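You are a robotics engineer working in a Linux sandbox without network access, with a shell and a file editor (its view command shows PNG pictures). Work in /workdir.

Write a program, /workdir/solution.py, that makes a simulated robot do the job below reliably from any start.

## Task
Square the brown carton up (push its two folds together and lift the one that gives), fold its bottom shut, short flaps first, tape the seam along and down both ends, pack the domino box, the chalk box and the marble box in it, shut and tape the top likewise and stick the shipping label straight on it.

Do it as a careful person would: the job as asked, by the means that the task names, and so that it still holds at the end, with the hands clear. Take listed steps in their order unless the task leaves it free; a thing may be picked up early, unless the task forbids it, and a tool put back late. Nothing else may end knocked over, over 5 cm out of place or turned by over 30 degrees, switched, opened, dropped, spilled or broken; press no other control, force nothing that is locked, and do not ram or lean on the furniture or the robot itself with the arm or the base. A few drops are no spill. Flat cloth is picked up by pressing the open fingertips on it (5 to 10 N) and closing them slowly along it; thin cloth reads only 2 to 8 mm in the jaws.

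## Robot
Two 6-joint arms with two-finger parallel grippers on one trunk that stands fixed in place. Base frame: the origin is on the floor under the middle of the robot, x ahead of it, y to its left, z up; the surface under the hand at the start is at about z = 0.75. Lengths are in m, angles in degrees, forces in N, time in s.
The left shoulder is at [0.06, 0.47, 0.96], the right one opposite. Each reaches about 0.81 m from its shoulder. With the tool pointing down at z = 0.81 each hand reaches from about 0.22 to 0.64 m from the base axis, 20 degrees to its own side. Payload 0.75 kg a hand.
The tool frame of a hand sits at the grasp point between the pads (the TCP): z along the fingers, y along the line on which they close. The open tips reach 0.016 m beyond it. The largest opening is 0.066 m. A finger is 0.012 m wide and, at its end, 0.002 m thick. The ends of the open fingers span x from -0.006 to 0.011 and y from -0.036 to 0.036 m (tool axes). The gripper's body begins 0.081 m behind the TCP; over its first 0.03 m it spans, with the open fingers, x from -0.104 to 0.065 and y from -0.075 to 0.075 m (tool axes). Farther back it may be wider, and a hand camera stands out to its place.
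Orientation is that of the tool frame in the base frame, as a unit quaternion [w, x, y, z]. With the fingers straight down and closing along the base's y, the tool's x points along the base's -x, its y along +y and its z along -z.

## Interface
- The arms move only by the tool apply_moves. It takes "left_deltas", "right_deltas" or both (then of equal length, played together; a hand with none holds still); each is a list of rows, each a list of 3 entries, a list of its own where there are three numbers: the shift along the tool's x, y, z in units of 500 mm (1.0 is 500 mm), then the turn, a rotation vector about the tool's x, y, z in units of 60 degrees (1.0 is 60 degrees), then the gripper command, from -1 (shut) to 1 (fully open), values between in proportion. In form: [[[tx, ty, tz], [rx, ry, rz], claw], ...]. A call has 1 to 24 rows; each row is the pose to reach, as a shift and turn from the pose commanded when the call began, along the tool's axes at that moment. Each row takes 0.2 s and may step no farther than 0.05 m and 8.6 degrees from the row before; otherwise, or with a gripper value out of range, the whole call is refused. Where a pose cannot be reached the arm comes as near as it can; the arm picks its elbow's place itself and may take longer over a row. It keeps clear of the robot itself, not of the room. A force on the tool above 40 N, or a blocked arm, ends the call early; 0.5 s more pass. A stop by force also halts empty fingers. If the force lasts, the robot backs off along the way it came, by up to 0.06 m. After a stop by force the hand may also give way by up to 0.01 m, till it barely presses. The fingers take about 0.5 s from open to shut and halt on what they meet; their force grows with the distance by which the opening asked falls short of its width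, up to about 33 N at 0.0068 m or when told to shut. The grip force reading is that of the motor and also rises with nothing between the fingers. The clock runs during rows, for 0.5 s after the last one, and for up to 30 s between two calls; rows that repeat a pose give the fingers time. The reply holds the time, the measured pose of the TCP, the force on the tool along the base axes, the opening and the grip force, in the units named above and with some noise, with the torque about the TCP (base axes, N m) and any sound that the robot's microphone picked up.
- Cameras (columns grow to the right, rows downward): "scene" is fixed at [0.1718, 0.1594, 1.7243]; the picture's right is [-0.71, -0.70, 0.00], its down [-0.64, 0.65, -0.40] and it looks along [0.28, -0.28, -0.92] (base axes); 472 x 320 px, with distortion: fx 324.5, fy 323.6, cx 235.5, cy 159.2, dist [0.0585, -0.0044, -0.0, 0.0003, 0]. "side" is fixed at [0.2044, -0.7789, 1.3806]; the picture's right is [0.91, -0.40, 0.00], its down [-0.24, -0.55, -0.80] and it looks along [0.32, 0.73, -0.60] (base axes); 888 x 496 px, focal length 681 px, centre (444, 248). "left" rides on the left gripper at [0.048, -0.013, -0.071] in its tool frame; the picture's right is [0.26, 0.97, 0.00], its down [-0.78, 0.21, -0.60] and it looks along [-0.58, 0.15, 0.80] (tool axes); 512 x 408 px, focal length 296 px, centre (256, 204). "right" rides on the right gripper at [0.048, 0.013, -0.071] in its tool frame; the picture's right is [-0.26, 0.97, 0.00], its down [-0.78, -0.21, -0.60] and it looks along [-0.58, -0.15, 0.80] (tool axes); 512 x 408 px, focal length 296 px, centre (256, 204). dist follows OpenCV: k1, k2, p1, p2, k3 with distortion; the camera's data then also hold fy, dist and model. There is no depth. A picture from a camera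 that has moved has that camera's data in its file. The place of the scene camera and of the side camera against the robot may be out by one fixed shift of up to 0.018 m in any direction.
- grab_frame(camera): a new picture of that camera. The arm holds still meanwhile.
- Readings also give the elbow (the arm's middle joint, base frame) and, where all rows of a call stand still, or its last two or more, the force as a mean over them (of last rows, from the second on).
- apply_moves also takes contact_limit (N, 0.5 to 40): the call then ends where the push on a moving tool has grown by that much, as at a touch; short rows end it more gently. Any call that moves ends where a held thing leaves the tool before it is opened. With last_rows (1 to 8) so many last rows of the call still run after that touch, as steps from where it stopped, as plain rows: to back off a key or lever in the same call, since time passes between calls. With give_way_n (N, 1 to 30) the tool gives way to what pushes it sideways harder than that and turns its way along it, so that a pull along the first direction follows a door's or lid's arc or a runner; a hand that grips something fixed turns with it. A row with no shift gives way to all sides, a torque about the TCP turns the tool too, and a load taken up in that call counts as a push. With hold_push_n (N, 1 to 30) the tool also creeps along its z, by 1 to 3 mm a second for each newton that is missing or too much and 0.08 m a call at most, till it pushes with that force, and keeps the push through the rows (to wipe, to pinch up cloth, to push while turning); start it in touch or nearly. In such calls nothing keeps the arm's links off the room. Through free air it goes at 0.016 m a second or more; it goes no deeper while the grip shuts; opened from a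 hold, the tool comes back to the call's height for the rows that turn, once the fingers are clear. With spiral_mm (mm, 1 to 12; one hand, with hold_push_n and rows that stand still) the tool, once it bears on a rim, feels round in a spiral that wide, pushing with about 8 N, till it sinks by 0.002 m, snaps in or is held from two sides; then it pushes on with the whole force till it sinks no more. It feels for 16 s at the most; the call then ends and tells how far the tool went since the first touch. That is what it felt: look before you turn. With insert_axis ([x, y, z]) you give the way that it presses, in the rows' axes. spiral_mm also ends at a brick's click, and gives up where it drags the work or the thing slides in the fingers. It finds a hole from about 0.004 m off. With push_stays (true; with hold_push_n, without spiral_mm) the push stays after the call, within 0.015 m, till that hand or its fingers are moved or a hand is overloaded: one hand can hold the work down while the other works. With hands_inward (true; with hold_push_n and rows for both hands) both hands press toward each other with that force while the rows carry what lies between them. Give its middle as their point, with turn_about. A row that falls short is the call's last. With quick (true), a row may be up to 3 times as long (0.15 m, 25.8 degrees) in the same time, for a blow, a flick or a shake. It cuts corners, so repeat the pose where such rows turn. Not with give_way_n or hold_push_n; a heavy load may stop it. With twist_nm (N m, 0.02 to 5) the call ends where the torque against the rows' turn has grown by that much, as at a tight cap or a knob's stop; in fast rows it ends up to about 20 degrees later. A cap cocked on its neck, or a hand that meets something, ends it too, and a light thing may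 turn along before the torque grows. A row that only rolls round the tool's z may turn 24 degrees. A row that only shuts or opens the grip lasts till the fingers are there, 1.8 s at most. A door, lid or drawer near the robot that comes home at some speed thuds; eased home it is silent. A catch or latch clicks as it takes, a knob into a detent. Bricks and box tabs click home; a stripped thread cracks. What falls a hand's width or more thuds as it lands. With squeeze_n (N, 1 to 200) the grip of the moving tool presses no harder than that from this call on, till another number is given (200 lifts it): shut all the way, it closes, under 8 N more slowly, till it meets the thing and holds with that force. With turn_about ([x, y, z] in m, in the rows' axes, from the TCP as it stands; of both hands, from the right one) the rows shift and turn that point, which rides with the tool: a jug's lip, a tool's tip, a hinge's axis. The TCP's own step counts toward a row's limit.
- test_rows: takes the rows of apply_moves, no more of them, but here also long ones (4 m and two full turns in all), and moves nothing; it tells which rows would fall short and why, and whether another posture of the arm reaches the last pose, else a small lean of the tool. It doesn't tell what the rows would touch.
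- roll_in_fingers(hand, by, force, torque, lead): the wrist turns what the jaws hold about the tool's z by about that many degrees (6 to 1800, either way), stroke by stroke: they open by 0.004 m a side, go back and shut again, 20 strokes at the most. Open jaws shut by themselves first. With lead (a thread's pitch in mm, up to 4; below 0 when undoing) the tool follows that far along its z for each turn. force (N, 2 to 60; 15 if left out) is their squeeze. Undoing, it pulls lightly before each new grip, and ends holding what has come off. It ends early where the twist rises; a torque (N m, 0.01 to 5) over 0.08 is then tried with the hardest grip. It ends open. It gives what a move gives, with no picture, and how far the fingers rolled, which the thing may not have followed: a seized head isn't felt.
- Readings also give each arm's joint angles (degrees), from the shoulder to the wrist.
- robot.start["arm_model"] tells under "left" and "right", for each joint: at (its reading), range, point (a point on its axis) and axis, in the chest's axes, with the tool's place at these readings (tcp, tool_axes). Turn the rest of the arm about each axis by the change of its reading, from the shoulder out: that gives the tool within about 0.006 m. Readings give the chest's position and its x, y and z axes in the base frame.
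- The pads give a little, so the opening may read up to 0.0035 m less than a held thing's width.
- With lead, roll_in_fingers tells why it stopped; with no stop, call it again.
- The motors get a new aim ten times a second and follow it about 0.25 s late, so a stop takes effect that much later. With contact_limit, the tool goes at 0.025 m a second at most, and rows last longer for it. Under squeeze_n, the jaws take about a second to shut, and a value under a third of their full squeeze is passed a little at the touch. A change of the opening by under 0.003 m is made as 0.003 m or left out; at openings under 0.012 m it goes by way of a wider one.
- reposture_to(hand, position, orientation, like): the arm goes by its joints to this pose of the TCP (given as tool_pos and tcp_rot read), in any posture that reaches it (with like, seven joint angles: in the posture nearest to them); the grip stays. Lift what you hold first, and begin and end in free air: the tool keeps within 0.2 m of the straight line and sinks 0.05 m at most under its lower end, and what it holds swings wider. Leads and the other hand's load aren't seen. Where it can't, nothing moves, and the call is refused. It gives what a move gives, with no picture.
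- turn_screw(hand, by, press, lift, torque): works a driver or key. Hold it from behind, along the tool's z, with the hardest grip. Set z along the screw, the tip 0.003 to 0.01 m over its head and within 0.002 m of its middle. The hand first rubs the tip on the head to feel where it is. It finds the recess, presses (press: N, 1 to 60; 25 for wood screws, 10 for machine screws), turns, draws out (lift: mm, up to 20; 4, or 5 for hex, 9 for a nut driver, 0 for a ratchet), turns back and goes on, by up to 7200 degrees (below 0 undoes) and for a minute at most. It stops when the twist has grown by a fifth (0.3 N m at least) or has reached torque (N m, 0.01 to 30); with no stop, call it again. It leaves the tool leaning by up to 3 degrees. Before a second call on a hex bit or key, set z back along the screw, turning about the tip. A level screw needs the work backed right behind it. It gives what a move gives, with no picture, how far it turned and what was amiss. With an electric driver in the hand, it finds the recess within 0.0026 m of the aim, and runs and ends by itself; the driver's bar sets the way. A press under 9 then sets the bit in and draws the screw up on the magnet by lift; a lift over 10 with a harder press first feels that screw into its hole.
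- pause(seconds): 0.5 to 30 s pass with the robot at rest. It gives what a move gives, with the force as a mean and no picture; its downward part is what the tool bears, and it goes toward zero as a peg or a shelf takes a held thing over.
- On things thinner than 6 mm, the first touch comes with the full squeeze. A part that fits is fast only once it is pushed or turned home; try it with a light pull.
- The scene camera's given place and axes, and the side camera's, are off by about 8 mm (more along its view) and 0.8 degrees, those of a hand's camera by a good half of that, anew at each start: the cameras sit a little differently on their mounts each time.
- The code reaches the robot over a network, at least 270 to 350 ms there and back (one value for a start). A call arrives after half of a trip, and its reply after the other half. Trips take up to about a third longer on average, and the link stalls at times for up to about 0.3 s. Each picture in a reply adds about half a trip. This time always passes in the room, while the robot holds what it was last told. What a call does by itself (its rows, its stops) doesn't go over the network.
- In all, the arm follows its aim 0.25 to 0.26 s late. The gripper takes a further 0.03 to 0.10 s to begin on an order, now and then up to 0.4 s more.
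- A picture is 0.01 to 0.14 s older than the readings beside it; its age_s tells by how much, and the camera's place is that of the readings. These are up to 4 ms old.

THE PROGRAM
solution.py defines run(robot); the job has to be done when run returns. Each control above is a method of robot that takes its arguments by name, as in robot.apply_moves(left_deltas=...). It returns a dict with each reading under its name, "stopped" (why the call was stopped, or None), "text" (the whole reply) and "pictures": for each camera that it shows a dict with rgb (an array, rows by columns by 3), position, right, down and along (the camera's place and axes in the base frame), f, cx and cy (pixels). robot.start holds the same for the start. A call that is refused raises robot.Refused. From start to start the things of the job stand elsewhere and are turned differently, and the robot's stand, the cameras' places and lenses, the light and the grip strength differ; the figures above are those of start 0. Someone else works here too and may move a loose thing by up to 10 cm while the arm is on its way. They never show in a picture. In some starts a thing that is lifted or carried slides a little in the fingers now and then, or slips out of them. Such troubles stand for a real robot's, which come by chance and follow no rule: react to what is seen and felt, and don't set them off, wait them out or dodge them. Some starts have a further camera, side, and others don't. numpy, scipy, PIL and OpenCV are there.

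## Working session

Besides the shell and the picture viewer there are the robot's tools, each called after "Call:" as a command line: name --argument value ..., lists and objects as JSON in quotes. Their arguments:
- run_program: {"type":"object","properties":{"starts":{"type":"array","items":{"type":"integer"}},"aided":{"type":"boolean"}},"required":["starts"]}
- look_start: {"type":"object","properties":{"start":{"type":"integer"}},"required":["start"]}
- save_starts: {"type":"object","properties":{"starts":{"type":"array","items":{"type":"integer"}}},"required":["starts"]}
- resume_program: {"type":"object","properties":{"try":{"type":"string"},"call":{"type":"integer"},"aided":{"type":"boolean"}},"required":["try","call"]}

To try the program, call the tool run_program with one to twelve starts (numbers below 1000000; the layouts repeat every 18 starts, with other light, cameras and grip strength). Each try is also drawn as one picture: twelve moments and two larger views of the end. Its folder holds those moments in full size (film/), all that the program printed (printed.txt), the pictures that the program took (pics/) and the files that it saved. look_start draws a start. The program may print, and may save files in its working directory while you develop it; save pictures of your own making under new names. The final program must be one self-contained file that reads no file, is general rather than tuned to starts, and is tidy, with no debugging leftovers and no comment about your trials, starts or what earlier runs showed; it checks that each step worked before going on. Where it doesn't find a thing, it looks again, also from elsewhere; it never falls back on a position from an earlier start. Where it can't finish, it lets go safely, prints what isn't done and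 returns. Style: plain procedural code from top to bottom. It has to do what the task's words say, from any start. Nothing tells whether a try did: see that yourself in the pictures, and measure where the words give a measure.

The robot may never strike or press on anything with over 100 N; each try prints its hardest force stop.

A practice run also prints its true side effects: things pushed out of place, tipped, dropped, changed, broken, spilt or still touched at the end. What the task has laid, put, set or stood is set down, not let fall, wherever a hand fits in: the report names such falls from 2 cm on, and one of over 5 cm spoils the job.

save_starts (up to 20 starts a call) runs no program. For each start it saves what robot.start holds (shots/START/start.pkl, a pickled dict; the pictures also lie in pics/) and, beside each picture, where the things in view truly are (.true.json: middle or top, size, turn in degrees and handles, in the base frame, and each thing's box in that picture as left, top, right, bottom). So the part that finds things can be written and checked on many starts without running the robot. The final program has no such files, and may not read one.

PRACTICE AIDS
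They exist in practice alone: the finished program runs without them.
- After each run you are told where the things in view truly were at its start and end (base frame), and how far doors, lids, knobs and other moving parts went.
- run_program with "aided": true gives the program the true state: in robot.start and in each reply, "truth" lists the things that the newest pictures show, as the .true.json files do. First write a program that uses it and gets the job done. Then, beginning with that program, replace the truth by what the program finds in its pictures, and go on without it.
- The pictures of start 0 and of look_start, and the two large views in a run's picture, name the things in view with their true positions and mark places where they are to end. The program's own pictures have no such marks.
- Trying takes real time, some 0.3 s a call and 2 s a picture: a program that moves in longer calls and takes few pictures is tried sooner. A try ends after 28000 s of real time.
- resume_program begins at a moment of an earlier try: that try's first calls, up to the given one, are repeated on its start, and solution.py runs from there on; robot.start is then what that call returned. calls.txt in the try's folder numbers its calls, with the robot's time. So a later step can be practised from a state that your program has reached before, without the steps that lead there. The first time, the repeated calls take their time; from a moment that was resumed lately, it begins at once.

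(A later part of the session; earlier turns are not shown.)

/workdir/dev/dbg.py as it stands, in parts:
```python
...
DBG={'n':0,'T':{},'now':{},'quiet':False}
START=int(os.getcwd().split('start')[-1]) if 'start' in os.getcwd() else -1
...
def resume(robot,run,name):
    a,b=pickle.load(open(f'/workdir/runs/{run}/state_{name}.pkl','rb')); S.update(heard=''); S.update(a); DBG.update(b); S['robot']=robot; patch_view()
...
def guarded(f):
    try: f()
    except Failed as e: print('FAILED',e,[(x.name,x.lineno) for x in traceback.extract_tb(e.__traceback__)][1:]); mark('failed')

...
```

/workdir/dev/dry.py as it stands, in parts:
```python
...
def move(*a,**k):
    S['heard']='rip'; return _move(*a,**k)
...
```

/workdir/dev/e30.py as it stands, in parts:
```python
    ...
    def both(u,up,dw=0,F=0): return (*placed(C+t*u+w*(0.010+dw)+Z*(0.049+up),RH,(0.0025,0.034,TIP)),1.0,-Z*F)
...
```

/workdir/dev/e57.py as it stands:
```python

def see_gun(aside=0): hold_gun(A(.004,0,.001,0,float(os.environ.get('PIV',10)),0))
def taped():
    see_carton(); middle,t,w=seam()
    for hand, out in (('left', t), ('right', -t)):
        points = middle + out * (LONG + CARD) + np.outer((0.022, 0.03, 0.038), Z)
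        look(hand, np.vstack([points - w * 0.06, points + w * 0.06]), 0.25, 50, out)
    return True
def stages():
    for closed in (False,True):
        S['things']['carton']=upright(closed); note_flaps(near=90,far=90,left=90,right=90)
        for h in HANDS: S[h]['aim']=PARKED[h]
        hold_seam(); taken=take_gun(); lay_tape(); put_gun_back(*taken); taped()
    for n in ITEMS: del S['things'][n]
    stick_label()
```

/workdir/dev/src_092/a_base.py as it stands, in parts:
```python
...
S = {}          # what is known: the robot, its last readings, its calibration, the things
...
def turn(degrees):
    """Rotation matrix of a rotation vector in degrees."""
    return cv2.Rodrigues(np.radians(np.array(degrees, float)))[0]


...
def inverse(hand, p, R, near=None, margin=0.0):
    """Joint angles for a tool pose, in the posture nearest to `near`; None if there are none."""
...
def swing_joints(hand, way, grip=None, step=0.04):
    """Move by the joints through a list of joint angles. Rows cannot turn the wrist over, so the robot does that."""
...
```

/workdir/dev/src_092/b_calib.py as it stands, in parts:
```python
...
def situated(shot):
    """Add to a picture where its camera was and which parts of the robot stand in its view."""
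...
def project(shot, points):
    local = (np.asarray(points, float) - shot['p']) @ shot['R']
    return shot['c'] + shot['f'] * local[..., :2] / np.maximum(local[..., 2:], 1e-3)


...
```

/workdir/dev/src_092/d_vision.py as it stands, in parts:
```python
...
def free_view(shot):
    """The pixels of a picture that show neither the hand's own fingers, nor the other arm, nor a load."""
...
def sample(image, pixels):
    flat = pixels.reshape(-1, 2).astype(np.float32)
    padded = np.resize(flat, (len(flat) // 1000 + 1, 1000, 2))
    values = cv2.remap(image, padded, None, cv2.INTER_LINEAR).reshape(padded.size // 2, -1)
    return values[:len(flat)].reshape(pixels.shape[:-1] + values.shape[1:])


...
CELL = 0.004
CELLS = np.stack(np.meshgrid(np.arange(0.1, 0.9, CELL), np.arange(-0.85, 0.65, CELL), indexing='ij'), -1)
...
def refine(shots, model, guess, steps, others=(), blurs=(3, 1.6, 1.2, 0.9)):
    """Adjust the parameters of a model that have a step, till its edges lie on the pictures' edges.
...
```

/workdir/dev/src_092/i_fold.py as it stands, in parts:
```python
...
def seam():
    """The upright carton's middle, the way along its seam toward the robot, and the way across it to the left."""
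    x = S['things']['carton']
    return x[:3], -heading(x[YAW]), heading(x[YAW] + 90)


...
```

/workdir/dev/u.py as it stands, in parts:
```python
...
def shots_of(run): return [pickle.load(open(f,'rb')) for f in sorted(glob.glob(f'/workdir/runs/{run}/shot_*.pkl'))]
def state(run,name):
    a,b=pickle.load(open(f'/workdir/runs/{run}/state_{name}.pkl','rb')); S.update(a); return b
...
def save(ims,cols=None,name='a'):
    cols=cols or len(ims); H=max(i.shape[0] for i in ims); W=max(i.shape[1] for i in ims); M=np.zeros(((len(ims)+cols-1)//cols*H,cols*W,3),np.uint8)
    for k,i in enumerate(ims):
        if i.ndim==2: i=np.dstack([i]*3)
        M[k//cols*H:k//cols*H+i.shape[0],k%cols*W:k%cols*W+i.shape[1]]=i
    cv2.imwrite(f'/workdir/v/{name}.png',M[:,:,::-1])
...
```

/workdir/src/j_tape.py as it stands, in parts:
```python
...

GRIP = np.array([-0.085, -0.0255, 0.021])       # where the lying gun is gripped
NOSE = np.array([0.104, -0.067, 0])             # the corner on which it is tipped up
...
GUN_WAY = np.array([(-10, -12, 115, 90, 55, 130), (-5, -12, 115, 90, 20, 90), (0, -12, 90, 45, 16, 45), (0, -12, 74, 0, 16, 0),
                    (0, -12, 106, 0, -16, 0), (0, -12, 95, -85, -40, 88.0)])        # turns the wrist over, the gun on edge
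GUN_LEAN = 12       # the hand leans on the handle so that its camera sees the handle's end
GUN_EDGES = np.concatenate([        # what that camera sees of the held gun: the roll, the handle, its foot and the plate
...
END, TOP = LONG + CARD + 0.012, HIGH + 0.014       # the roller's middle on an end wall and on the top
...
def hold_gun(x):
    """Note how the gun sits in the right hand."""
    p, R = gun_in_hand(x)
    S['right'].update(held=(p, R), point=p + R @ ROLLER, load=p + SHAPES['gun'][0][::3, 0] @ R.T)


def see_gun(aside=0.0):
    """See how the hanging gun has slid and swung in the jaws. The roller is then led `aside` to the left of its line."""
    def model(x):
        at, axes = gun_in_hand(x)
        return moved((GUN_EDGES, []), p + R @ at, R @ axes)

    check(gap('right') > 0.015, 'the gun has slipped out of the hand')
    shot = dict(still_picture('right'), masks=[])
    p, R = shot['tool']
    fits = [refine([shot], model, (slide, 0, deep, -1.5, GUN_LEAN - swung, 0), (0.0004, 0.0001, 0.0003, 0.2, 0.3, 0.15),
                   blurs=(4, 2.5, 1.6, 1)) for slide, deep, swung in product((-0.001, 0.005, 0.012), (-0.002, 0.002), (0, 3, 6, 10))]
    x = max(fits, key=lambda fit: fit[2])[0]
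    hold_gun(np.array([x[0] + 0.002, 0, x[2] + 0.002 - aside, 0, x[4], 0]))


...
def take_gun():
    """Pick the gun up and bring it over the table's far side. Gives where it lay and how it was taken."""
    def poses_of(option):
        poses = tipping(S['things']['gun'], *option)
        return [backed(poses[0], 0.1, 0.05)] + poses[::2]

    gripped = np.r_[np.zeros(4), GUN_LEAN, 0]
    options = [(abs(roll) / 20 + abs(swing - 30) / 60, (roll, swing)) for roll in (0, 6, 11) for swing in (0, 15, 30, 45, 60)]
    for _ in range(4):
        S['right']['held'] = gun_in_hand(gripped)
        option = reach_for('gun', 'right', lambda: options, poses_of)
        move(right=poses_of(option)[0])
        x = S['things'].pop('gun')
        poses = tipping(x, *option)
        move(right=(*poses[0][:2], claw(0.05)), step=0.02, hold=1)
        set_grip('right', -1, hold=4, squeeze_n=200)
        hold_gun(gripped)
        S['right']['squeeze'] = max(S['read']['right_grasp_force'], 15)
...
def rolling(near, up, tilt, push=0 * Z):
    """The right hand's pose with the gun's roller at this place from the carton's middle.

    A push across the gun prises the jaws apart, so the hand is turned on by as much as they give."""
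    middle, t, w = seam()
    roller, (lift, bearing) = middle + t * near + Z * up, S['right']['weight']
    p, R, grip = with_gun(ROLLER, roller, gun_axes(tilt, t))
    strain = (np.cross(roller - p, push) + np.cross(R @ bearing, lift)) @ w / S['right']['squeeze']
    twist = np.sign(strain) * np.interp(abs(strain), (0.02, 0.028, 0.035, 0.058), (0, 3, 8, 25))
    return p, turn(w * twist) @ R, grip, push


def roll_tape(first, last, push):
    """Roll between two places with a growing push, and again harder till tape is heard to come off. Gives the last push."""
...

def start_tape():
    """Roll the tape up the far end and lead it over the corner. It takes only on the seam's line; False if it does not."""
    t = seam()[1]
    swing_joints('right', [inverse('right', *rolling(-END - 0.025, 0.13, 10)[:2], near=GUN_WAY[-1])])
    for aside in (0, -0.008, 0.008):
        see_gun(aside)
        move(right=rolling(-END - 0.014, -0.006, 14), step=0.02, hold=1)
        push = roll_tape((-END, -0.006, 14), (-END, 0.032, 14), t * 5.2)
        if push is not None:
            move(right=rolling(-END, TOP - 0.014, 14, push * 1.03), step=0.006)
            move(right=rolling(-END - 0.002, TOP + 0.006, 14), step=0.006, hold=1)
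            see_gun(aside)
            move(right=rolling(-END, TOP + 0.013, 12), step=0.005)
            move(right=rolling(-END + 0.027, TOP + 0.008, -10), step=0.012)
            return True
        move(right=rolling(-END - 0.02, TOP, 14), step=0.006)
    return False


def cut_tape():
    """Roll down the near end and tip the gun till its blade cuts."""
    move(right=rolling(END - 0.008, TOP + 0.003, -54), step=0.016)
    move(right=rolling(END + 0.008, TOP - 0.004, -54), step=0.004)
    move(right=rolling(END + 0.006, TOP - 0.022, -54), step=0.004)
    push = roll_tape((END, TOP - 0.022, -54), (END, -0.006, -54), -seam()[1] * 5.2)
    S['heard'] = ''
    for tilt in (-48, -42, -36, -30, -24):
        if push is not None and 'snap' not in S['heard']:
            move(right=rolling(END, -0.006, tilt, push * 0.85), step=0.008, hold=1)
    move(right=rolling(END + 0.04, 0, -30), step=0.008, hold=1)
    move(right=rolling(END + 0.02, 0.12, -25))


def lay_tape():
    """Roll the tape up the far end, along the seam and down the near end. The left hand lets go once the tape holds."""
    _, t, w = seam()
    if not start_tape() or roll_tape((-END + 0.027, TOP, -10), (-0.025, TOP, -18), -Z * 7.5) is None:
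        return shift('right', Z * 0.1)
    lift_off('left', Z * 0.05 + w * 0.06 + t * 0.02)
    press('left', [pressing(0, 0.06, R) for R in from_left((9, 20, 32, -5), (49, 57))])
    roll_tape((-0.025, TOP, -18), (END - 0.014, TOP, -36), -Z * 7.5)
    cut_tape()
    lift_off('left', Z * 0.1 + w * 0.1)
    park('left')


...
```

```bash
cd /workdir && python - <<'EOF'
s=open('src/j_tape.py').read()
s=s.replace("GRIP = np.array([-0.085, -0.0255, 0.021])","GRIP = np.array([-0.083, -0.0255, 0.022])").replace("GUN_LEAN = 12 ","GUN_LEAN = 8  ")
s=s.replace("S['right'].update(held=(p, R), point","S['right'].update(seat=x, held=(p, R), point")
s=s.replace('''def see_gun(aside=0.0):
    """See how the hanging gun has slid and swung in the jaws. The roller is then led `aside` to the left of its line."""''','''def see_gun():
    """See how far the hanging gun has slid and swung in the jaws since it was last seen."""''')
s=s.replace('''    fits = [refine([shot], model, (slide, 0, deep, -1.5, GUN_LEAN - swung, 0), (0.0004, 0.0001, 0.0003, 0.2, 0.3, 0.15),
                   blurs=(4, 2.5, 1.6, 1)) for slide, deep, swung in product((-0.001, 0.005, 0.012), (-0.002, 0.002), (0, 3, 6, 10))]
''','''    fits = [refine([shot], model, S['right']['seat'] + (slide, 0, deep, -1.5, -swung, 0), (0.0004, 0.0001, 0.0003, 0.2, 0.3, 0.15),
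                   blurs=(4, 2.5, 1.6, 1)) for slide, deep, swung in product((-0.003, 0.003, 0.009), (-0.003, 0.001), (-1, 2, 5, 8))]
''').replace("x[2] + 0.002 - aside,","x[2] + 0.002,")
s=s.replace('''    roller, (lift, bearing) = middle + t * near + Z * up, S['right']['weight']''','''    roller, (lift, bearing) = middle + t * near + w * S['aside'] + Z * up, S['right']['weight']''')
s=s.replace('''    A push across the gun prises the jaws apart, so the hand is turned on by as much as they give."""''','''    A push across the gun prises the jaws apart and swings it to the left; the hand makes up for both."""''')
s=s.replace("return p, turn(w * twist) @ R, grip, push","return p - w * 0.0003 * max(twist, 0), turn(w * twist) @ R, grip, push")
a=s.index("def start_tape"); b=s.index("def cut_tape")
s=s[:a]+'''def end_push():
    """The roller's push on the far end: enough for the tape to take, and little enough for the jaws."""
    return seam()[1] * np.clip(0.19 * S['right']['squeeze'], 4, 4.8)


def start_tape():
    """Roll the tape up the far end and lead it over the corner. It takes only on the seam's line; False if it does not."""
    swing_joints('right', [inverse('right', *rolling(-END - 0.025, 0.13, 10)[:2], near=GUN_WAY[-1])])
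    for _ in range(2):
        see_gun()
        move(right=rolling(-END - 0.014, -0.006, 14), step=0.02, hold=1)
        push = roll_tape((-END, -0.006, 14), (-END, 0.034, 14), end_push())
        if push is not None:
            move(right=rolling(-END, TOP - 0.014, 14, push * 1.04), step=0.006)
            move(right=rolling(-END - 0.004, TOP + 0.022, 14), step=0.008, hold=1)
            see_gun()
            move(right=rolling(-END, TOP + 0.024, 8), step=0.008)
            move(right=rolling(-END + 0.025, TOP + 0.016, -10), step=0.012)
            return True
        move(right=rolling(-END - 0.02, TOP, 14), step=0.006)
    return False


'''+s[b:]
s=s.replace("-seam()[1] * 5.2)","-end_push())").replace("push * 0.85)","push * 0.9)").replace("(-END + 0.027, TOP, -10), (-0.025","(-END + 0.025, TOP, -10), (-0.025")
s=s.replace('''    for _ in range(4):
        if not S['left']['push'].any():''','''    for S['aside'] in (0, 0, -0.005, 0.005):
        if not S['left']['push'].any():''')
open('src/j_tape.py','w').write(s)
EOF
sed -i "s/^def stages():/def stages():\n    S['aside']=0/" dev/e57.py; PIV=-3 GRASP=21 python dev/dry.py e57.py $(cat dev/all.txt| cut -d' ' -f1-7) | grep -v label | cut -c1-170; cat dev/full.py > dev/e68.py; cat >> dev/e68.py <<'EOF'
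def run(robot):
    resume(robot,'087_start%d'%START,'fold_long_flaps1'); DBG['quiet']=True; guarded(tape_seam); print(open('log.txt').read()[:1900])
EOF
bash dev/mk.sh e68.py; cat src/f_look.py src/e_things.py
```

```text
009_start0
    ok, robot time 372 cpu 3
009_start1
    ok, robot time 373 cpu 3
060_start2
    ok, robot time 372 cpu 3
060_start3
    ok, robot time 369 cpu 3
060_start4
    ok, robot time 369 cpu 3
060_start5
    ok, robot time 366 cpu 2
060_start6
    ok, robot time 374 cpu 3


# ---------------------------------------------------------------- looking

def look(hand, points, far=0.3, lean=30, side=None):
    """A picture of points from about `far`, `lean` degrees from straight above them, if given toward `side`."""
    other, boxes, middle = body(OTHER[hand], joints(OTHER[hand])), room(), points.mean(0)
    mount_p, mount_R = S[hand]['mount']
    options = []
    for slant in range(0, 81, 16):
        for azimuth in range(0, 360 if slant else 1, 30):
            way = heading(azimuth) * sind(slant) + Z * cosd(slant)
            sight = np.linspace(middle + way * 0.1, middle + way * far, 8)
            price = ((slant - lean) / 30) ** 2 + (0 if side is None else 2 * (1 - heading(azimuth) @ side))
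            price += 3 * (apart((sight, np.zeros(8)), other) < 0.05) + 3 * (clearance((sight, 0), boxes) < 0.01)
            for roll, scale in product(range(0, 360, 30), (1, 0.8)):
                view = dict(S[hand]['view'], p=middle + way * far * scale, R=axes_zy(-way, heading(roll)) @ turn(X * -9))
                target = (*placed(view['p'], view['R'] @ mount_R.T, mount_p), 1.0)
                q = inverse(hand, *target[:2], near=S[hand]['aim'], margin=8)
                if q is not None and apart(body(hand, q, 1.0), other) > 0.05:
                    missed = 1 - sample(view['free'], project(view, points)).mean()
                    options.append((price + 6 * missed + 2 * (1 - scale) + 0.1 * effort(q, S[hand]['aim']), target))
    _, way = choose(hand, options, lambda target: [target], boxes, 0.04)
    travel(hand, way[0], 1.0)
    return still_picture(hand)


def points_of(name):
    return shape_at(name)[0][:, 0]


def still_picture(hand):
    """A picture once the arm has come to rest."""
    call('pause', seconds=0.5)
    return picture(hand)


def nearer_hand(points):
    return 'left' if points[:, 1].mean() > -0.05 else 'right'


def find(name):
    """Look for a box, the label or the gun: first where it was last seen, then all over the table."""
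    side = 1 - 2 * (name == 'gun')
    places = [points_of(name)] if name in S['things'] else []
    places += [np.array([[x, sign * y, S['table'] + 0.04]]) for sign in (side, -side)
               for x, y in ((0.45, 0.35), (0.45, 0.1), (0.3, 0.3), (0.45, 0.6), (0.6, 0.3))]
    shots = []
    for points in places:
        shots.append(look(nearer_hand(points), points, 0.33, 10))
        if locate(name, shots):
            shots.append(look(nearer_hand(points_of(name)), points_of(name), 0.28, 20))
            if locate(name, shots[-2:]):
                return
    raise Failed(f'the {name} was not found')


def find_large(name, shots, guess, yaws, steps, bare=0.0):
    """Find the flat carton or the stand by their edges, with more pictures if need be."""
    model = model_of(name)
    for hand in (*HANDS, None):
        places = edge_places(best_shots(shots, model(guess), 5), model, guess, yaws, 0.18, 5, bare)
        x, strength, total = best_fit(name, shots, places, steps)
        if strength > 0.8 and total > 150:
            S['things'][name] = x
            return
        if hand:
            shots = shots + [look(hand, model(guess)[0][::4, 0], 0.4)]
    raise Failed(f'the {name} was not found')


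def survey():
    """Calibrate the arms and find all things of the job, and the bare part of the table."""
    shots = calibrate()
    S['table'] += float(np.median([S['things'][name][2] - BOARD - S['table'] for name in TOPS if locate(name, shots)] or [0]))
    bare = cv2.morphologyEx((colour_map(shots, WOOD, S['table']) > 0.4).astype(np.uint8), cv2.MORPH_CLOSE, np.ones((3, 3)))
    S['bare'] = cv2.distanceTransform(bare, cv2.DIST_L2, 3) * CELL
    find_large('stand', shots, np.array([0.7, -0.15, S['table'], 0]), (-8, 0, 8), [0.001, 0.001, 0, 0.4])
    find_large('carton', shots, np.r_[0.42, -0.18, S['table'] + 0.006, 90, 0, 90, 2, np.zeros(8)], range(48, 136, 6),
               [0.001, 0.001, 0, 0.3] + [0] * 11, 0.085)
    for name in TOPS:
        if name not in S['things']:
            find(name)


def flap_angle(shots, x, k, angles):
    """The angle at which one flap of the carton agrees best with the pictures; in doubt the expected one."""
    steps, scores = [slopes(shot, 1.6) for shot in shots], []
    for angle in angles:
        blocks = moved((np.zeros(3), carton_blocks(np.r_[x[:k], angle, x[k + 1:]])), x[:3], carton_axes(x))[1]
        shape = block_edges(blocks[k - NEAR + 4]), blocks
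        found = [edge_strength(shot, step, project(shot, shape[0][in_sight(shot, shape)])) for shot, step in zip(shots, steps)]
        scores.append(sum((strength - 0.6 * seen).sum() for strength, seen in found))
    return angles[int(np.argmax(scores - 14 * ramp(np.abs(angles - x[k]), 3, 24)))]


def see_carton(hands=HANDS, flaps=(), shear=False, guesses=()):
    """Look at the carton and correct its place, the angles of the given flaps and, if asked, that of its walls."""
    model, x = model_of('carton'), S['things']['carton']
    points, hands = points_of('carton')[::6], [hand for hand in hands if idle(hand)]
    steps = np.r_[0.001, 0.001, 0.0004, 0.4, 0, 0, 0.6 * shear, [1.0 * (k in flaps) for k in range(NEAR, NEAR + 8)]]
    shots = [look(hand, points, 0.4, 32, unit([-0.3, -SIDE[hand], 0])) for hand in hands]
    if x[TILT] > 45:
        shots.append(look(hands[-1], points, 0.36, 60, -X))
    for side in (-X, None, None):
        places = [x, *guesses] + [place for guess in (x, *guesses) for place in edge_places(
            shots, model, guess, guess[YAW] + np.arange(-18, 19, 6), 0.12, 3 if guess is x else 1)]
        found = best_fit('carton', shots, places, steps)[0]
        for k in flaps:
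            found[k] = flap_angle(shots, found, k, np.arange(-72, 112, 3))
        found, strength, total = refine(shots, model, found, steps, others_than('carton'), (1.6, 1.2, 0.9))
        if strength > 0.9 and total > 100:
            S['things']['carton'] = found
            return shots
        shots.append(look(hands[len(shots) % len(hands)], points, 0.42, 10 * len(shots), side))
    raise Failed('the carton was not seen where it should be')


def still_there(name, hands):
    """Check from where the hands are that a thing has not moved, and correct its place. If it has, find it anew."""
    x, model, shots = S['things'][name], model_of(name), [still_picture(hand) for hand in hands]
    steps = np.r_[0.001, 0.001, 0, 0.4, np.zeros(len(x) - 4)]
    found, strength, _ = best_fit(name, shots, [x], steps)
    rival = best_fit(name, shots, edge_places(shots, model, x, x[YAW] + np.arange(-12, 13, 6), 0.1, 3), steps)[1]
    near = norm(found[:2] - x[:2]) < 0.008 and abs(found[YAW] - x[YAW]) < 5
    if near and strength > max(0.5 if name == 'carton' else 1.6, 0.85 * rival):
        S['things'][name] = found
        return True
    if name == 'carton':
        see_carton()
    else:
        find(name)
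    return False


def approach(hand, options, poses_of):
    """Take a hand to the first pose of the option that suits its arm best; the earlier ones are preferred."""
    option, way = choose(hand, [(0.15 * k, option) for k, option in enumerate(options)], poses_of, room('carton'))
    travel(hand, way[0], poses_of(option)[0][2])
    return option


def reach_for(name, hand, options, poses_of):
    """Take a hand to the first pose of the best (cost, option) pair that `options` gives, with the thing in its place."""
    doubt = True
    for tries in range(4):
        before = S['things'][name]
        option, way = choose(hand, options(), poses_of, room(name))
        make_room(hand, way)
        travel(hand, way[0], poses_of(option)[0][2])
        if not doubt or tries == 3 or still_there(name, HANDS if name == 'carton' else [hand]):
            return option
        doubt = norm(S['things'][name][:2] - before[:2]) > 0.006


# ---------------------------------------------------------------- the things of the job

BOARD = 0.006       # the thickness of the boards that things lie on
WOOD = 32           # the hue of the table and of card
ITEMS = {'domino box': (0.14, 0.05, 0.034), 'chalk box': (0.09, 0.054, 0.028), 'marble box': (0.055, 0.055, 0.045)}
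LABEL = np.array([0.057, 0.038, 0.075])         # half its length, half its width, its height on the feeder
ROLL, ROLLER, HANDLE = np.array([[0, 0, 0.029], [0.104, -0.06, 0.029], [-0.127, -0.0255, 0.029]])      # on the lying gun


def rectangle(x0, x1, y0, y1, z):
    return line_edges((x0, y0, z), (x1, y0, z), (x1, y1, z), (x0, y1, z), (x0, y0, z))


SHAPES = {name: shape_of([block(Z * size[2] / 2, size)]) for name, size in ITEMS.items()}
SHAPES['label'] = (np.concatenate([rectangle(-LABEL[0], LABEL[0], -LABEL[1], LABEL[1], LABEL[2]),
                                   rectangle(-0.024, 0.082, -0.057, 0.057, 0.073)[::2]]
                                  + [line_edges((x, y * 0.039, 0.074), (x, y * 0.049, 0.074))
                                     for x in (-0.0325, -0.025) for y in (1, -1)]),
                   [block([0.03, 0, 0.0365], [0.106, 0.116, 0.073]), block([-0.028, 0, 0.072], [0.058, 0.076, 0.002])])
SHAPES['gun'] = (np.concatenate([block_edges(block(HANDLE, [0.13, 0.0215, 0.027])), ring_edges(ROLL + Z * 0.023, 0.0545, 24),
                                 ring_edges(ROLL + Z * 0.023, 0.038, 20), ring_edges(ROLLER + Z * 0.023, 0.013, 8)]),
                 [block(HANDLE, [0.13, 0.0215, 0.027]), block(ROLLER - Z * 0.004, [0.026, 0.026, 0.05])]
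                 + [block(ROLL - Z * 0.004, [0.1, 0.042, 0.05], about_z(a)) for a in (0, 45, 90, 135)])
SHAPES['stand'] = shape_of([block(about_y(30) @ [0.002, 0, 0.1535], [0.004, 0.425, 0.307], about_y(30))])
TOPS = {        # hue, height, patches of that hue, the turn after which these look alike, and after which the thing does
    'domino box': (124, 0.034, [(0, 0, 0.14, 0.05)], 180, 180),
    'chalk box': (214, 0.028, [(0, 0, 0.09, 0.054)], 180, 180),
    'marble box': (272, 0.045, [(0, 0, 0.055, 0.055)], 90, 90),
    'label': (None, LABEL[2], [(0, 0, 0.114, 0.076)], 180, 360),
    'gun': (0, 0.047, [(0, 0, 0.068, 0.068), (*HANDLE[:2], 0.13, 0.024)], 360, 360)}

# A thing's place is (x, y, z, yaw). The carton's goes on: pitch, roll, the angle between its walls, and the
# angles of its flaps (near, far, left, right; upper end first), counted inward from straight.
YAW, PITCH, TILT, SHEAR, NEAR, FAR, LEFT, RIGHT = range(3, 11)
LONG, WIDE, HIGH, FLAP, CARD = 0.11, 0.075, 0.0505, 0.075, 0.0035        # the first three are halves


def carton_axes(x):
    return about_z(x[YAW]) @ about_y(x[PITCH]) @ turn(X * x[TILT])


def carton_blocks(x):
    """Four walls and eight flaps about the carton's middle, with x along the long walls and z along the folds."""
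    side = heading(180 - x[SHEAR])
    out = np.cross(side, Z)
    walls, flaps = [], []
    for end in (1, -1):
        for middle, normal, half, high in ((-X * LONG, -out, WIDE, HIGH - CARD), (X * LONG, out, WIDE, HIGH - CARD),
                                           (side * WIDE, Y, LONG, HIGH), (-side * WIDE, -Y, LONG, HIGH)):
            middle, along, angle = middle + normal * CARD / 2, np.cross(Z, normal), x[NEAR + len(flaps)]
            way = end * Z * cosd(angle) - normal * sind(angle)
            flaps.append(block(middle + end * Z * high + way * FLAP / 2, [CARD, 2 * half - 0.003, FLAP],
                               np.column_stack([np.cross(along, way), along, way])))
            walls.append(block(middle, [CARD, 2 * half, 2 * high], np.column_stack([normal, along, Z])))
    return walls[:4] + flaps


def model_of(name):
    """The function that gives a thing's shape from its place."""
    if name == 'carton':
        return lambda x: moved(shape_of(carton_blocks(x)), x[:3], carton_axes(x))
    return lambda x: moved(SHAPES[name], x[:3], about_z(x[YAW]))


def shape_at(name):
    return model_of(name)(S['things'][name])


def others_than(name):
    return [box for other in S['things'] if other != name for box in shape_at(other)[1]]


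def best_fit(name, shots, guesses, steps):
    """The fit with most edge strength from several guesses: place, mean strength, total strength."""
    model, others = model_of(name), others_than(name)
    fits = [refine(best_shots(shots, model(guess), 6), model, guess, steps, others, (3, 1.6)) for guess in guesses]
    if not fits:
        return None, 0, 0
    x = max(fits, key=lambda fit: fit[1] * fit[2])[0]
    return refine(best_shots(shots, model(x), 6), model, x, steps, others, (1.6, 1.2, 0.9))


def locate(name, shots):
    """Find a box, the label or the gun in pictures. True, with its place noted, if it is there."""
    hue, top, patches, alike, same = TOPS[name]
    z = S['things'][name][2] if name in S['things'] else S['table'] + BOARD
    model, guesses = model_of(name), []
    for x, y, yaw in colour_places(shots, hue, z + top, patches, range(0, alike, 10), 3):
        for guess in np.array([[x, y, z, yaw + more] for more in range(0, same, alike)]):
            guesses += edge_places(best_shots(shots, model(guess), 4), model, guess, guess[YAW] + np.arange(-24, 25, 4), 0.008, 2)
    x, strength, total = best_fit(name, shots, guesses, [0.001, 0.001, 0.0005, 0.8])
    if strength > 1.9 and total > 30:
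        S['things'][name] = x
        return True
    return False
```

Call:
resume_program --try "087_start24" --call 158 --aided true

```text
start 24: the program ran to its end; ended at 542 s after 72 calls; force stops 0; side effects: none; picture: runs/094_start24/film.png
truly, at the start (base frame, m): brown carton middle [0.438, -0.065, 0.752], turned -86.0 degrees; domino box middle [0.583, 0.37, 0.773], turned 103.0 degrees; brown carton inside top [0.393, -0.068, 0.828], turned -86.0 degrees; chalk box middle [0.489, 0.37, 0.77], turned 110.0 degrees; marble box middle [0.514, 0.262, 0.778], turned 114.0 degrees; shipping label middle [0.375, 0.312, 0.831], turned 106.0 degrees; brown carton left bottom flap middle [0.351, -0.036, 0.758], turned to 0.0 degrees (shut 90.0, open 0.0); brown carton front bottom flap middle [0.349, -0.071, 0.752], turned to 0.0 degrees (shut 90.0, open 0.0); brown carton left wall middle [0.435, -0.03, 0.758], turned to 2.0 degrees (shut 90.0, open 0.0); brown carton left top flap middle [0.52, -0.024, 0.758], turned to 0.0 degrees (shut 90.0, open 0.0); brown carton back bottom flap middle [0.36, -0.221, 0.761], turned to 0.0 degrees (shut 90.0, open 0.0); brown carton front top flap middle [0.526, -0.059, 0.752], turned to 0.0 degrees (shut 90.0, open 0.0); label feeder middle [0.35, 0.305, 0.793], turned 106.0 degrees; brown carton back wall middle [0.448, -0.215, 0.761], turned to 178.0 degrees (shut 90.0, open 0.0); brown carton back top flap middle [0.537, -0.209, 0.761], turned to 0.0 degrees (shut 90.0, open 0.0); black packing board middle [0.481, 0.305, 0.753], turned 106.0 degrees
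truly, at the end (base frame, m): brown carton middle [0.417, -0.102, 0.876], turned 156.0 degrees; domino box middle [0.583, 0.37, 0.773], turned 103.0 degrees; brown carton inside top [0.386, -0.173, 0.921], turned 156.0 degrees; chalk box middle [0.489, 0.37, 0.77], turned 110.0 degrees; marble box middle [0.514, 0.262, 0.778], turned 114.0 degrees; shipping label middle [0.375, 0.312, 0.831], turned 106.0 degrees; brown carton right bottom flap middle [0.319, -0.143, 0.923], turned to 90.0 degrees (shut 90.0, open 0.0); brown carton left bottom flap middle [0.454, -0.203, 0.923], turned to 90.0 degrees (shut 90.0, open 0.0); brown carton right wall middle [0.284, -0.128, 0.876], turned to 90.3 degrees (shut 90.0, open 0.0); brown carton left wall middle [0.489, -0.218, 0.876], turned to 90.3 degrees (shut 90.0, open 0.0); brown carton back bottom flap middle [0.371, -0.209, 0.927], turned to 90.2 degrees (shut 90.0, open 0.0); brown carton front bottom flap middle [0.402, -0.137, 0.927], turned to 90.3 degrees (shut 90.0, open 0.0); brown carton back wall middle [0.356, -0.243, 0.876], turned to 89.7 degrees (shut 90.0, open 0.0); brown carton left top flap middle [0.489, -0.218, 0.792], turned to -0.0 degrees (shut 90.0, open 0.0); brown carton right top flap middle [0.284, -0.128, 0.792], turned to -0.0 degrees (shut 90.0, open 0.0); red tape gun middle [0.422, -0.455, 0.785], turned 15.0 degrees
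truly, parts that move: brown carton left bottom flap turns from 90 (shut) to 0 (open) degrees: 0 at the start, 0 to 90 on the way, 90 at the end; brown carton front bottom flap turns from 90 (shut) to 0 (open) degrees: 0 at the start, 0 to 90.3 on the way, 90.3 at the end; brown carton left wall turns from 90 (shut) to 0 (open) degrees: 2 at the start, 2 to 90.3 on the way, 90.3 at the end; brown carton left top flap turns from 90 (shut) to 0 (open) degrees: 0 at the start, 0 to 0 on the way, -0 at the end; brown carton back bottom flap turns from 90 (shut) to 0 (open) degrees: 0 at the start, 0 to 90.3 on the way, 90.2 at the end; brown carton front top flap turns from 90 (shut) to 0 (open) degrees: 0 at the start, 0 to 1.8 on the way, 1.4 at the end; brown carton back wall turns from 90 (shut) to 0 (open) degrees: 178 at the start, 89.7 to 178 on the way, 89.7 at the end; brown carton back top flap turns from 90 (shut) to 0 (open) degrees: 0 at the start, -0.2 to 0.9 on the way, 0.1 at the end
174 take_gun [ 398 -163  876] [-22   0   0  90  90  90  90  90] C[ 387 -173  876] y-23.7 up[  0 -90   0] th90 babo=90 fbo=90 lbo=90 rbo=90
177 see_gun [184.2  34.5 -30. ] piv -7.8  G piv-7 inp1 tool[184  40 -43] carton[-152    4  133]
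182 roll_tape [-126.   34.] 5.7 heard: rip  G piv-4 inp-19 tool[193 -25 -33] carton[-125    6   28]
186 see_gun [195.2  34.5 -22.6] piv -4.8  G piv-4 inp1 tool[194  42 -35] carton[-127   11   81]
188 start_tape True  G piv-5 inp1 tool[193  43 -35] carton[-102    1   81]
190 roll_tape [-25.  64.] 8.7 heard: rip, rip  G piv-6 inp-0 tool[193  39 -37] carton[-32  -3  65]
198 roll_tape [112.  64.] 8.7 heard: rip, rip, ripheard: rip  G piv-4 inp-7 tool[195  16 -30] carton[97  0 64]
203 roll_tape [126.  -6.] 4.7 heard: rip  G piv-4 inp19 tool[171  99 -31] carton[127   6  -8]
217 put_gun_back [ 398 -163  876] [-22   0   0  90  90  90  90  90] C[ 387 -173  876] y-23.7 up[  0 -90   0] th90 babo=90 fbo=90 lbo=90 rbo=90
227 tape_shown [80, 79, 81]
230 tape_shown [53, 54, 55]
230 tape_shown [53, 57, 54, 53, 52, 52, 51, 50, 51, 52, 52, 53, 53, 53, 53, 53, 51, 49, 45, 42, 40]
230 taped True
```

```bash
cd /workdir && cat > dev/q13.py <<'EOF'
exec(open('/workdir/dev/u.py').read())
ims=[]
for run in ('087_start23','086_start1','087_start22','086_start0'):
    state(run,'survey1'); shots=[situated(s) for s in shots_of(run)[:18]]
    pts=np.dstack([CELLS,np.full(CELLS.shape[:2],S['table'])]); tot=np.zeros(pts.shape); cnt=np.full(pts.shape[:2],1e-3)
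    for s in shots:
        px=project(s,pts); sight=pts-s['p']; seen=sample(free_view(s),px)[...,0]*(sight@s['R'][:,2]>.03)*(sight[...,2]**2/(sight**2).sum(-1)**2)**2
        tot+=seen[...,None]*sample(s['rgb'],px); cnt+=seen
    im=(tot/cnt[...,None]).astype(np.uint8); b=(S['bare']>0).astype(np.uint8); e=b-cv2.erode(b,np.ones((3,3))); im[e>0]=(255,0,255)
    k=int((S['things']['stand'][0]-.435-.1)/CELL); im[k,::4]=(0,255,255); print(run,S['things']['stand'],S['table'])
    ims.append(cv2.resize(im[::-1,::-1],None,fx=2,fy=2,interpolation=cv2.INTER_NEAREST))
save(ims,2)
EOF
python dev/q13.py; cat src/h_turn.py
```

```text
087_start23 [ 0.7472 -0.315   0.7527  6.2643] 0.7527463297700455
086_start1 [ 0.5878 -0.1652  0.7497  0.1336] 0.7496785129217837
087_start22 [ 0.707  -0.2199  0.753   0.4023] 0.7530487808903757
086_start0 [ 0.6483 -0.2736  0.7495  1.5439] 0.7495087788337634


# ---------------------------------------------------------------- turning the carton

WORK_YAW = -22      # the heading of the seam at the work spot
PIVOT = np.array([0.055, 0, -0.035])        # where the hands squeeze the carton to tumble it, in its axes


def upright(closed):
    """The place of the carton at the work spot, with an open end up and the other one open or closed."""
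    height = HIGH + (0.002 if closed else FLAP)
    return np.r_[work_spot() + Z * height, WORK_YAW, 0, 0, 90, np.zeros(4), np.full(4, 90 * closed)]


def carton_points(x):
    """Points on the carton's edges, in its own axes."""
    return shape_of(carton_blocks(x))[0][:, 0]


def carrying(x, goal, axes, lift):
    """The carton's middle and axes on a low way to the goal, where it has the given axes."""
    points, spin = carton_points(x), turn_of(axes @ carton_axes(x).T)
    parts = np.linspace(0, 1, int(max(norm(spin) / 6.5, norm(goal[:2] - x[:2]) / (0.008 + lift / 3))) + 2)[1:]
    way = []
    for part, up in [(0, 0.3), (0, 0.65), *((f, 1) for f in (0, *parts)), (1, 0.65), (1, 0.35), (1, 0.15), (1, -0.03)]:
        R = turn(spin * part) @ carton_axes(x)
        way.append((np.r_[x[:2] + part * (goal[:2] - x[:2]), S['table'] + up * lift - (points @ R[2]).min()], R))
    return way


def carry_carton(goal, lift):
    """Pinch a flap of the carton's working end and stand the carton at the goal. False if it was lost on the way."""
    def pinch(k, side, sense):
        centre, R, _ = carton_blocks(S['things']['carton'])[4 + k - NEAR]
        return centre + R[:, 2] * (FLAP / 2 - 0.018), axes_zy(R[:, 1] * sind(side) - R[:, 2] * cosd(side), R[:, 0] * sense)

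    def poses_of(option, every=4):
        x, (p, R) = S['things']['carton'], pinch(*option[1:4])
        at, axes = x[:3] + carton_axes(x) @ p, carton_axes(x) @ R
        axes = axes_zy(axes[:, 2] - Z * option[4], axes[:, 1])
        way = carrying(x, goal, about_z(goal[YAW] + option[0]), lift)
        held = [(c + K @ p, K @ R, -1.0) for c, K in way[::-every][::-1]]
        return [backed((at, axes), 0.06), (at, axes, claw(0.04)), *held, backed(held[-1], 0.05)]

    def options():
        x, found = S['things']['carton'], []
        points, blocks = carton_points(x), carton_blocks(x)
        for half in (0, 180):
            way = carrying(x, goal, about_z(goal[YAW] + half), lift)
            crowded = 6 * ramp(min(clearance((c + points @ K.T, 0), room('carton', 'table')) for c, K in way), 0.03, -0.01) ** 2
            for k, side, sense, dip in product(range(NEAR if lift else LEFT, RIGHT + 1), (0, 25, -25), (1, -1), (0, 0.14)):
                p, R = pinch(k, side, sense)
                free = clearance((p + gripper_points(0.04) @ R.T, 0), blocks[:4 + k - NEAR] + blocks[5 + k - NEAR:])
                if free > 0.008 and (carton_axes(x) @ p)[2] > 0.04 and x[k] < 50:
                    found.append((crowded + len(way) / 20 + dip, (half, k, side, sense, dip)))
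        return found

    poses = poses_of(reach_for('carton', 'right', options, poses_of), 1)
    move(right=poses[0])
    move(right=poses[1], step=0.015, hold=1)
    set_grip('right', -1, hold=4, squeeze_n=200)
    held = 0.001 < gap('right') < 0.008 and carry('right', poses[2:-1])
    set_grip('right', claw(0.03))
    move(right=backed(aim('right'), 0.05))
    return held


def stands_at(goal):
    x = S['things']['carton']
    return abs(x[PITCH]) + abs(x[TILT]) < 1 and norm(x[:2] - goal[:2]) < 0.015 and abs(x[YAW] - goal[YAW]) < 7


def stand_carton(goal, lift=0.035):
    """Stand the carton at the goal with its working end up. Without a lift it slides there."""
    for _ in range(4):
        if stands_at(goal):
            return
        before = S['things']['carton']
        held = carry_carton(goal, lift)
        S['things']['carton'] = np.r_[goal[:SHEAR], before[SHEAR:]]
        see_carton(flaps=(NEAR, FAR, LEFT, RIGHT), shear=True, guesses=[] if held else [before])
    check(stands_at(goal), 'the carton does not stand where it is to be worked on')


def stand_on_flaps():
    """Stand the squared carton at the work spot with the end up that faced the robot: its bottom."""
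    x = S['things']['carton']
    S['things']['carton'] = np.r_[x[:3], x[YAW] - 180, 0, 90, 180 - x[SHEAR], np.zeros(8)]
    stand_carton(upright(False))


def tumbling(x, part, lift):
    """The place of the carton that stood upside down at x, while it tumbles on to its far end."""
    place = np.r_[x[:3], x[YAW] * (1 - part), 90 * part - 180, x[TILT:]]
    pivot = (1 - part) * (x[:3] + carton_axes(x) @ PIVOT) + part * (work_spot() + [0.075, 0.03, 0])
    place[:2] = (pivot - carton_axes(place) @ PIVOT)[:2]
    place[2] = S['table'] + lift - (carton_points(x) @ carton_axes(place)[2]).min()
    return place


def squeezing(x, out=0.0, force=9.0):
    """Both hands on the long walls of the carton at x: the open left one turns with it, the shut right one is its pivot."""
    w, pivot = heading(x[YAW] + 90), x[:3] + carton_axes(x) @ PIVOT
    axes = dict(left=carton_axes(x) @ axes_zx(-Y, Z), right=axes_zx(w * cosd(8) - Z * sind(8), -Z))
    return {hand: (*placed(pivot - SIDE[hand] * w * (WIDE + CARD + out), axes[hand], (0.002, 0, TIP + 0.001)),
                   -SIDE[hand], SIDE[hand] * w * force) for hand in HANDS}


def tumble():
    """Squeeze the carton between the hands and lay it on its far end."""
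    def beside(part, up):
        return {hand: shifted(target, Z * up) for hand, target in squeezing(tumbling(x, part, 0), 0.03).items()}

    x = S['things']['carton']
    for hand in HANDS:
        approach(hand, [hand], lambda hand: [beside(0, 0.05)[hand]] + [squeezing(tumbling(x, f, 0.02))[hand] for f in (0, 0.3, 0.6, 1)])
    move(**squeezing(x, 0.02, 0))
    move(**squeezing(x, 0, 0), step=0.006)
    move(**squeezing(x), step=0.0006, hold=1)
    follow(**{hand: between(aim(hand), squeezing(tumbling(x, 0, 0.02))[hand], 4) for hand in HANDS})
    sweep(lambda part: squeezing(tumbling(x, part, 0.02)), 0, 1, 0.055)
    S['things']['carton'] = tumbling(x, 1, 0)
    move(**squeezing(tumbling(x, 1, -0.002)), step=0.005, hold=1)
    move(**squeezing(tumbling(x, 1, -0.002), 0.003, 0), step=0.001)
    move(**beside(1, 0))
    move(**beside(1, 0.06))


def turn_over(goal):
    """Turn the carton with its shut bottom over and stand it at the goal."""
    x = S['things']['carton']
    S['things']['carton'] = np.r_[x[:3], x[YAW], -180, 0, 180 - x[SHEAR], np.zeros(4), np.full(4, 90)]
    for _ in range(3):
        before = S['things']['carton']
        tumble()
        see_carton(guesses=[before])
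        if S['things']['carton'][PITCH] > -135:
            return stand_carton(goal)
    raise Failed('the carton does not turn over')
```

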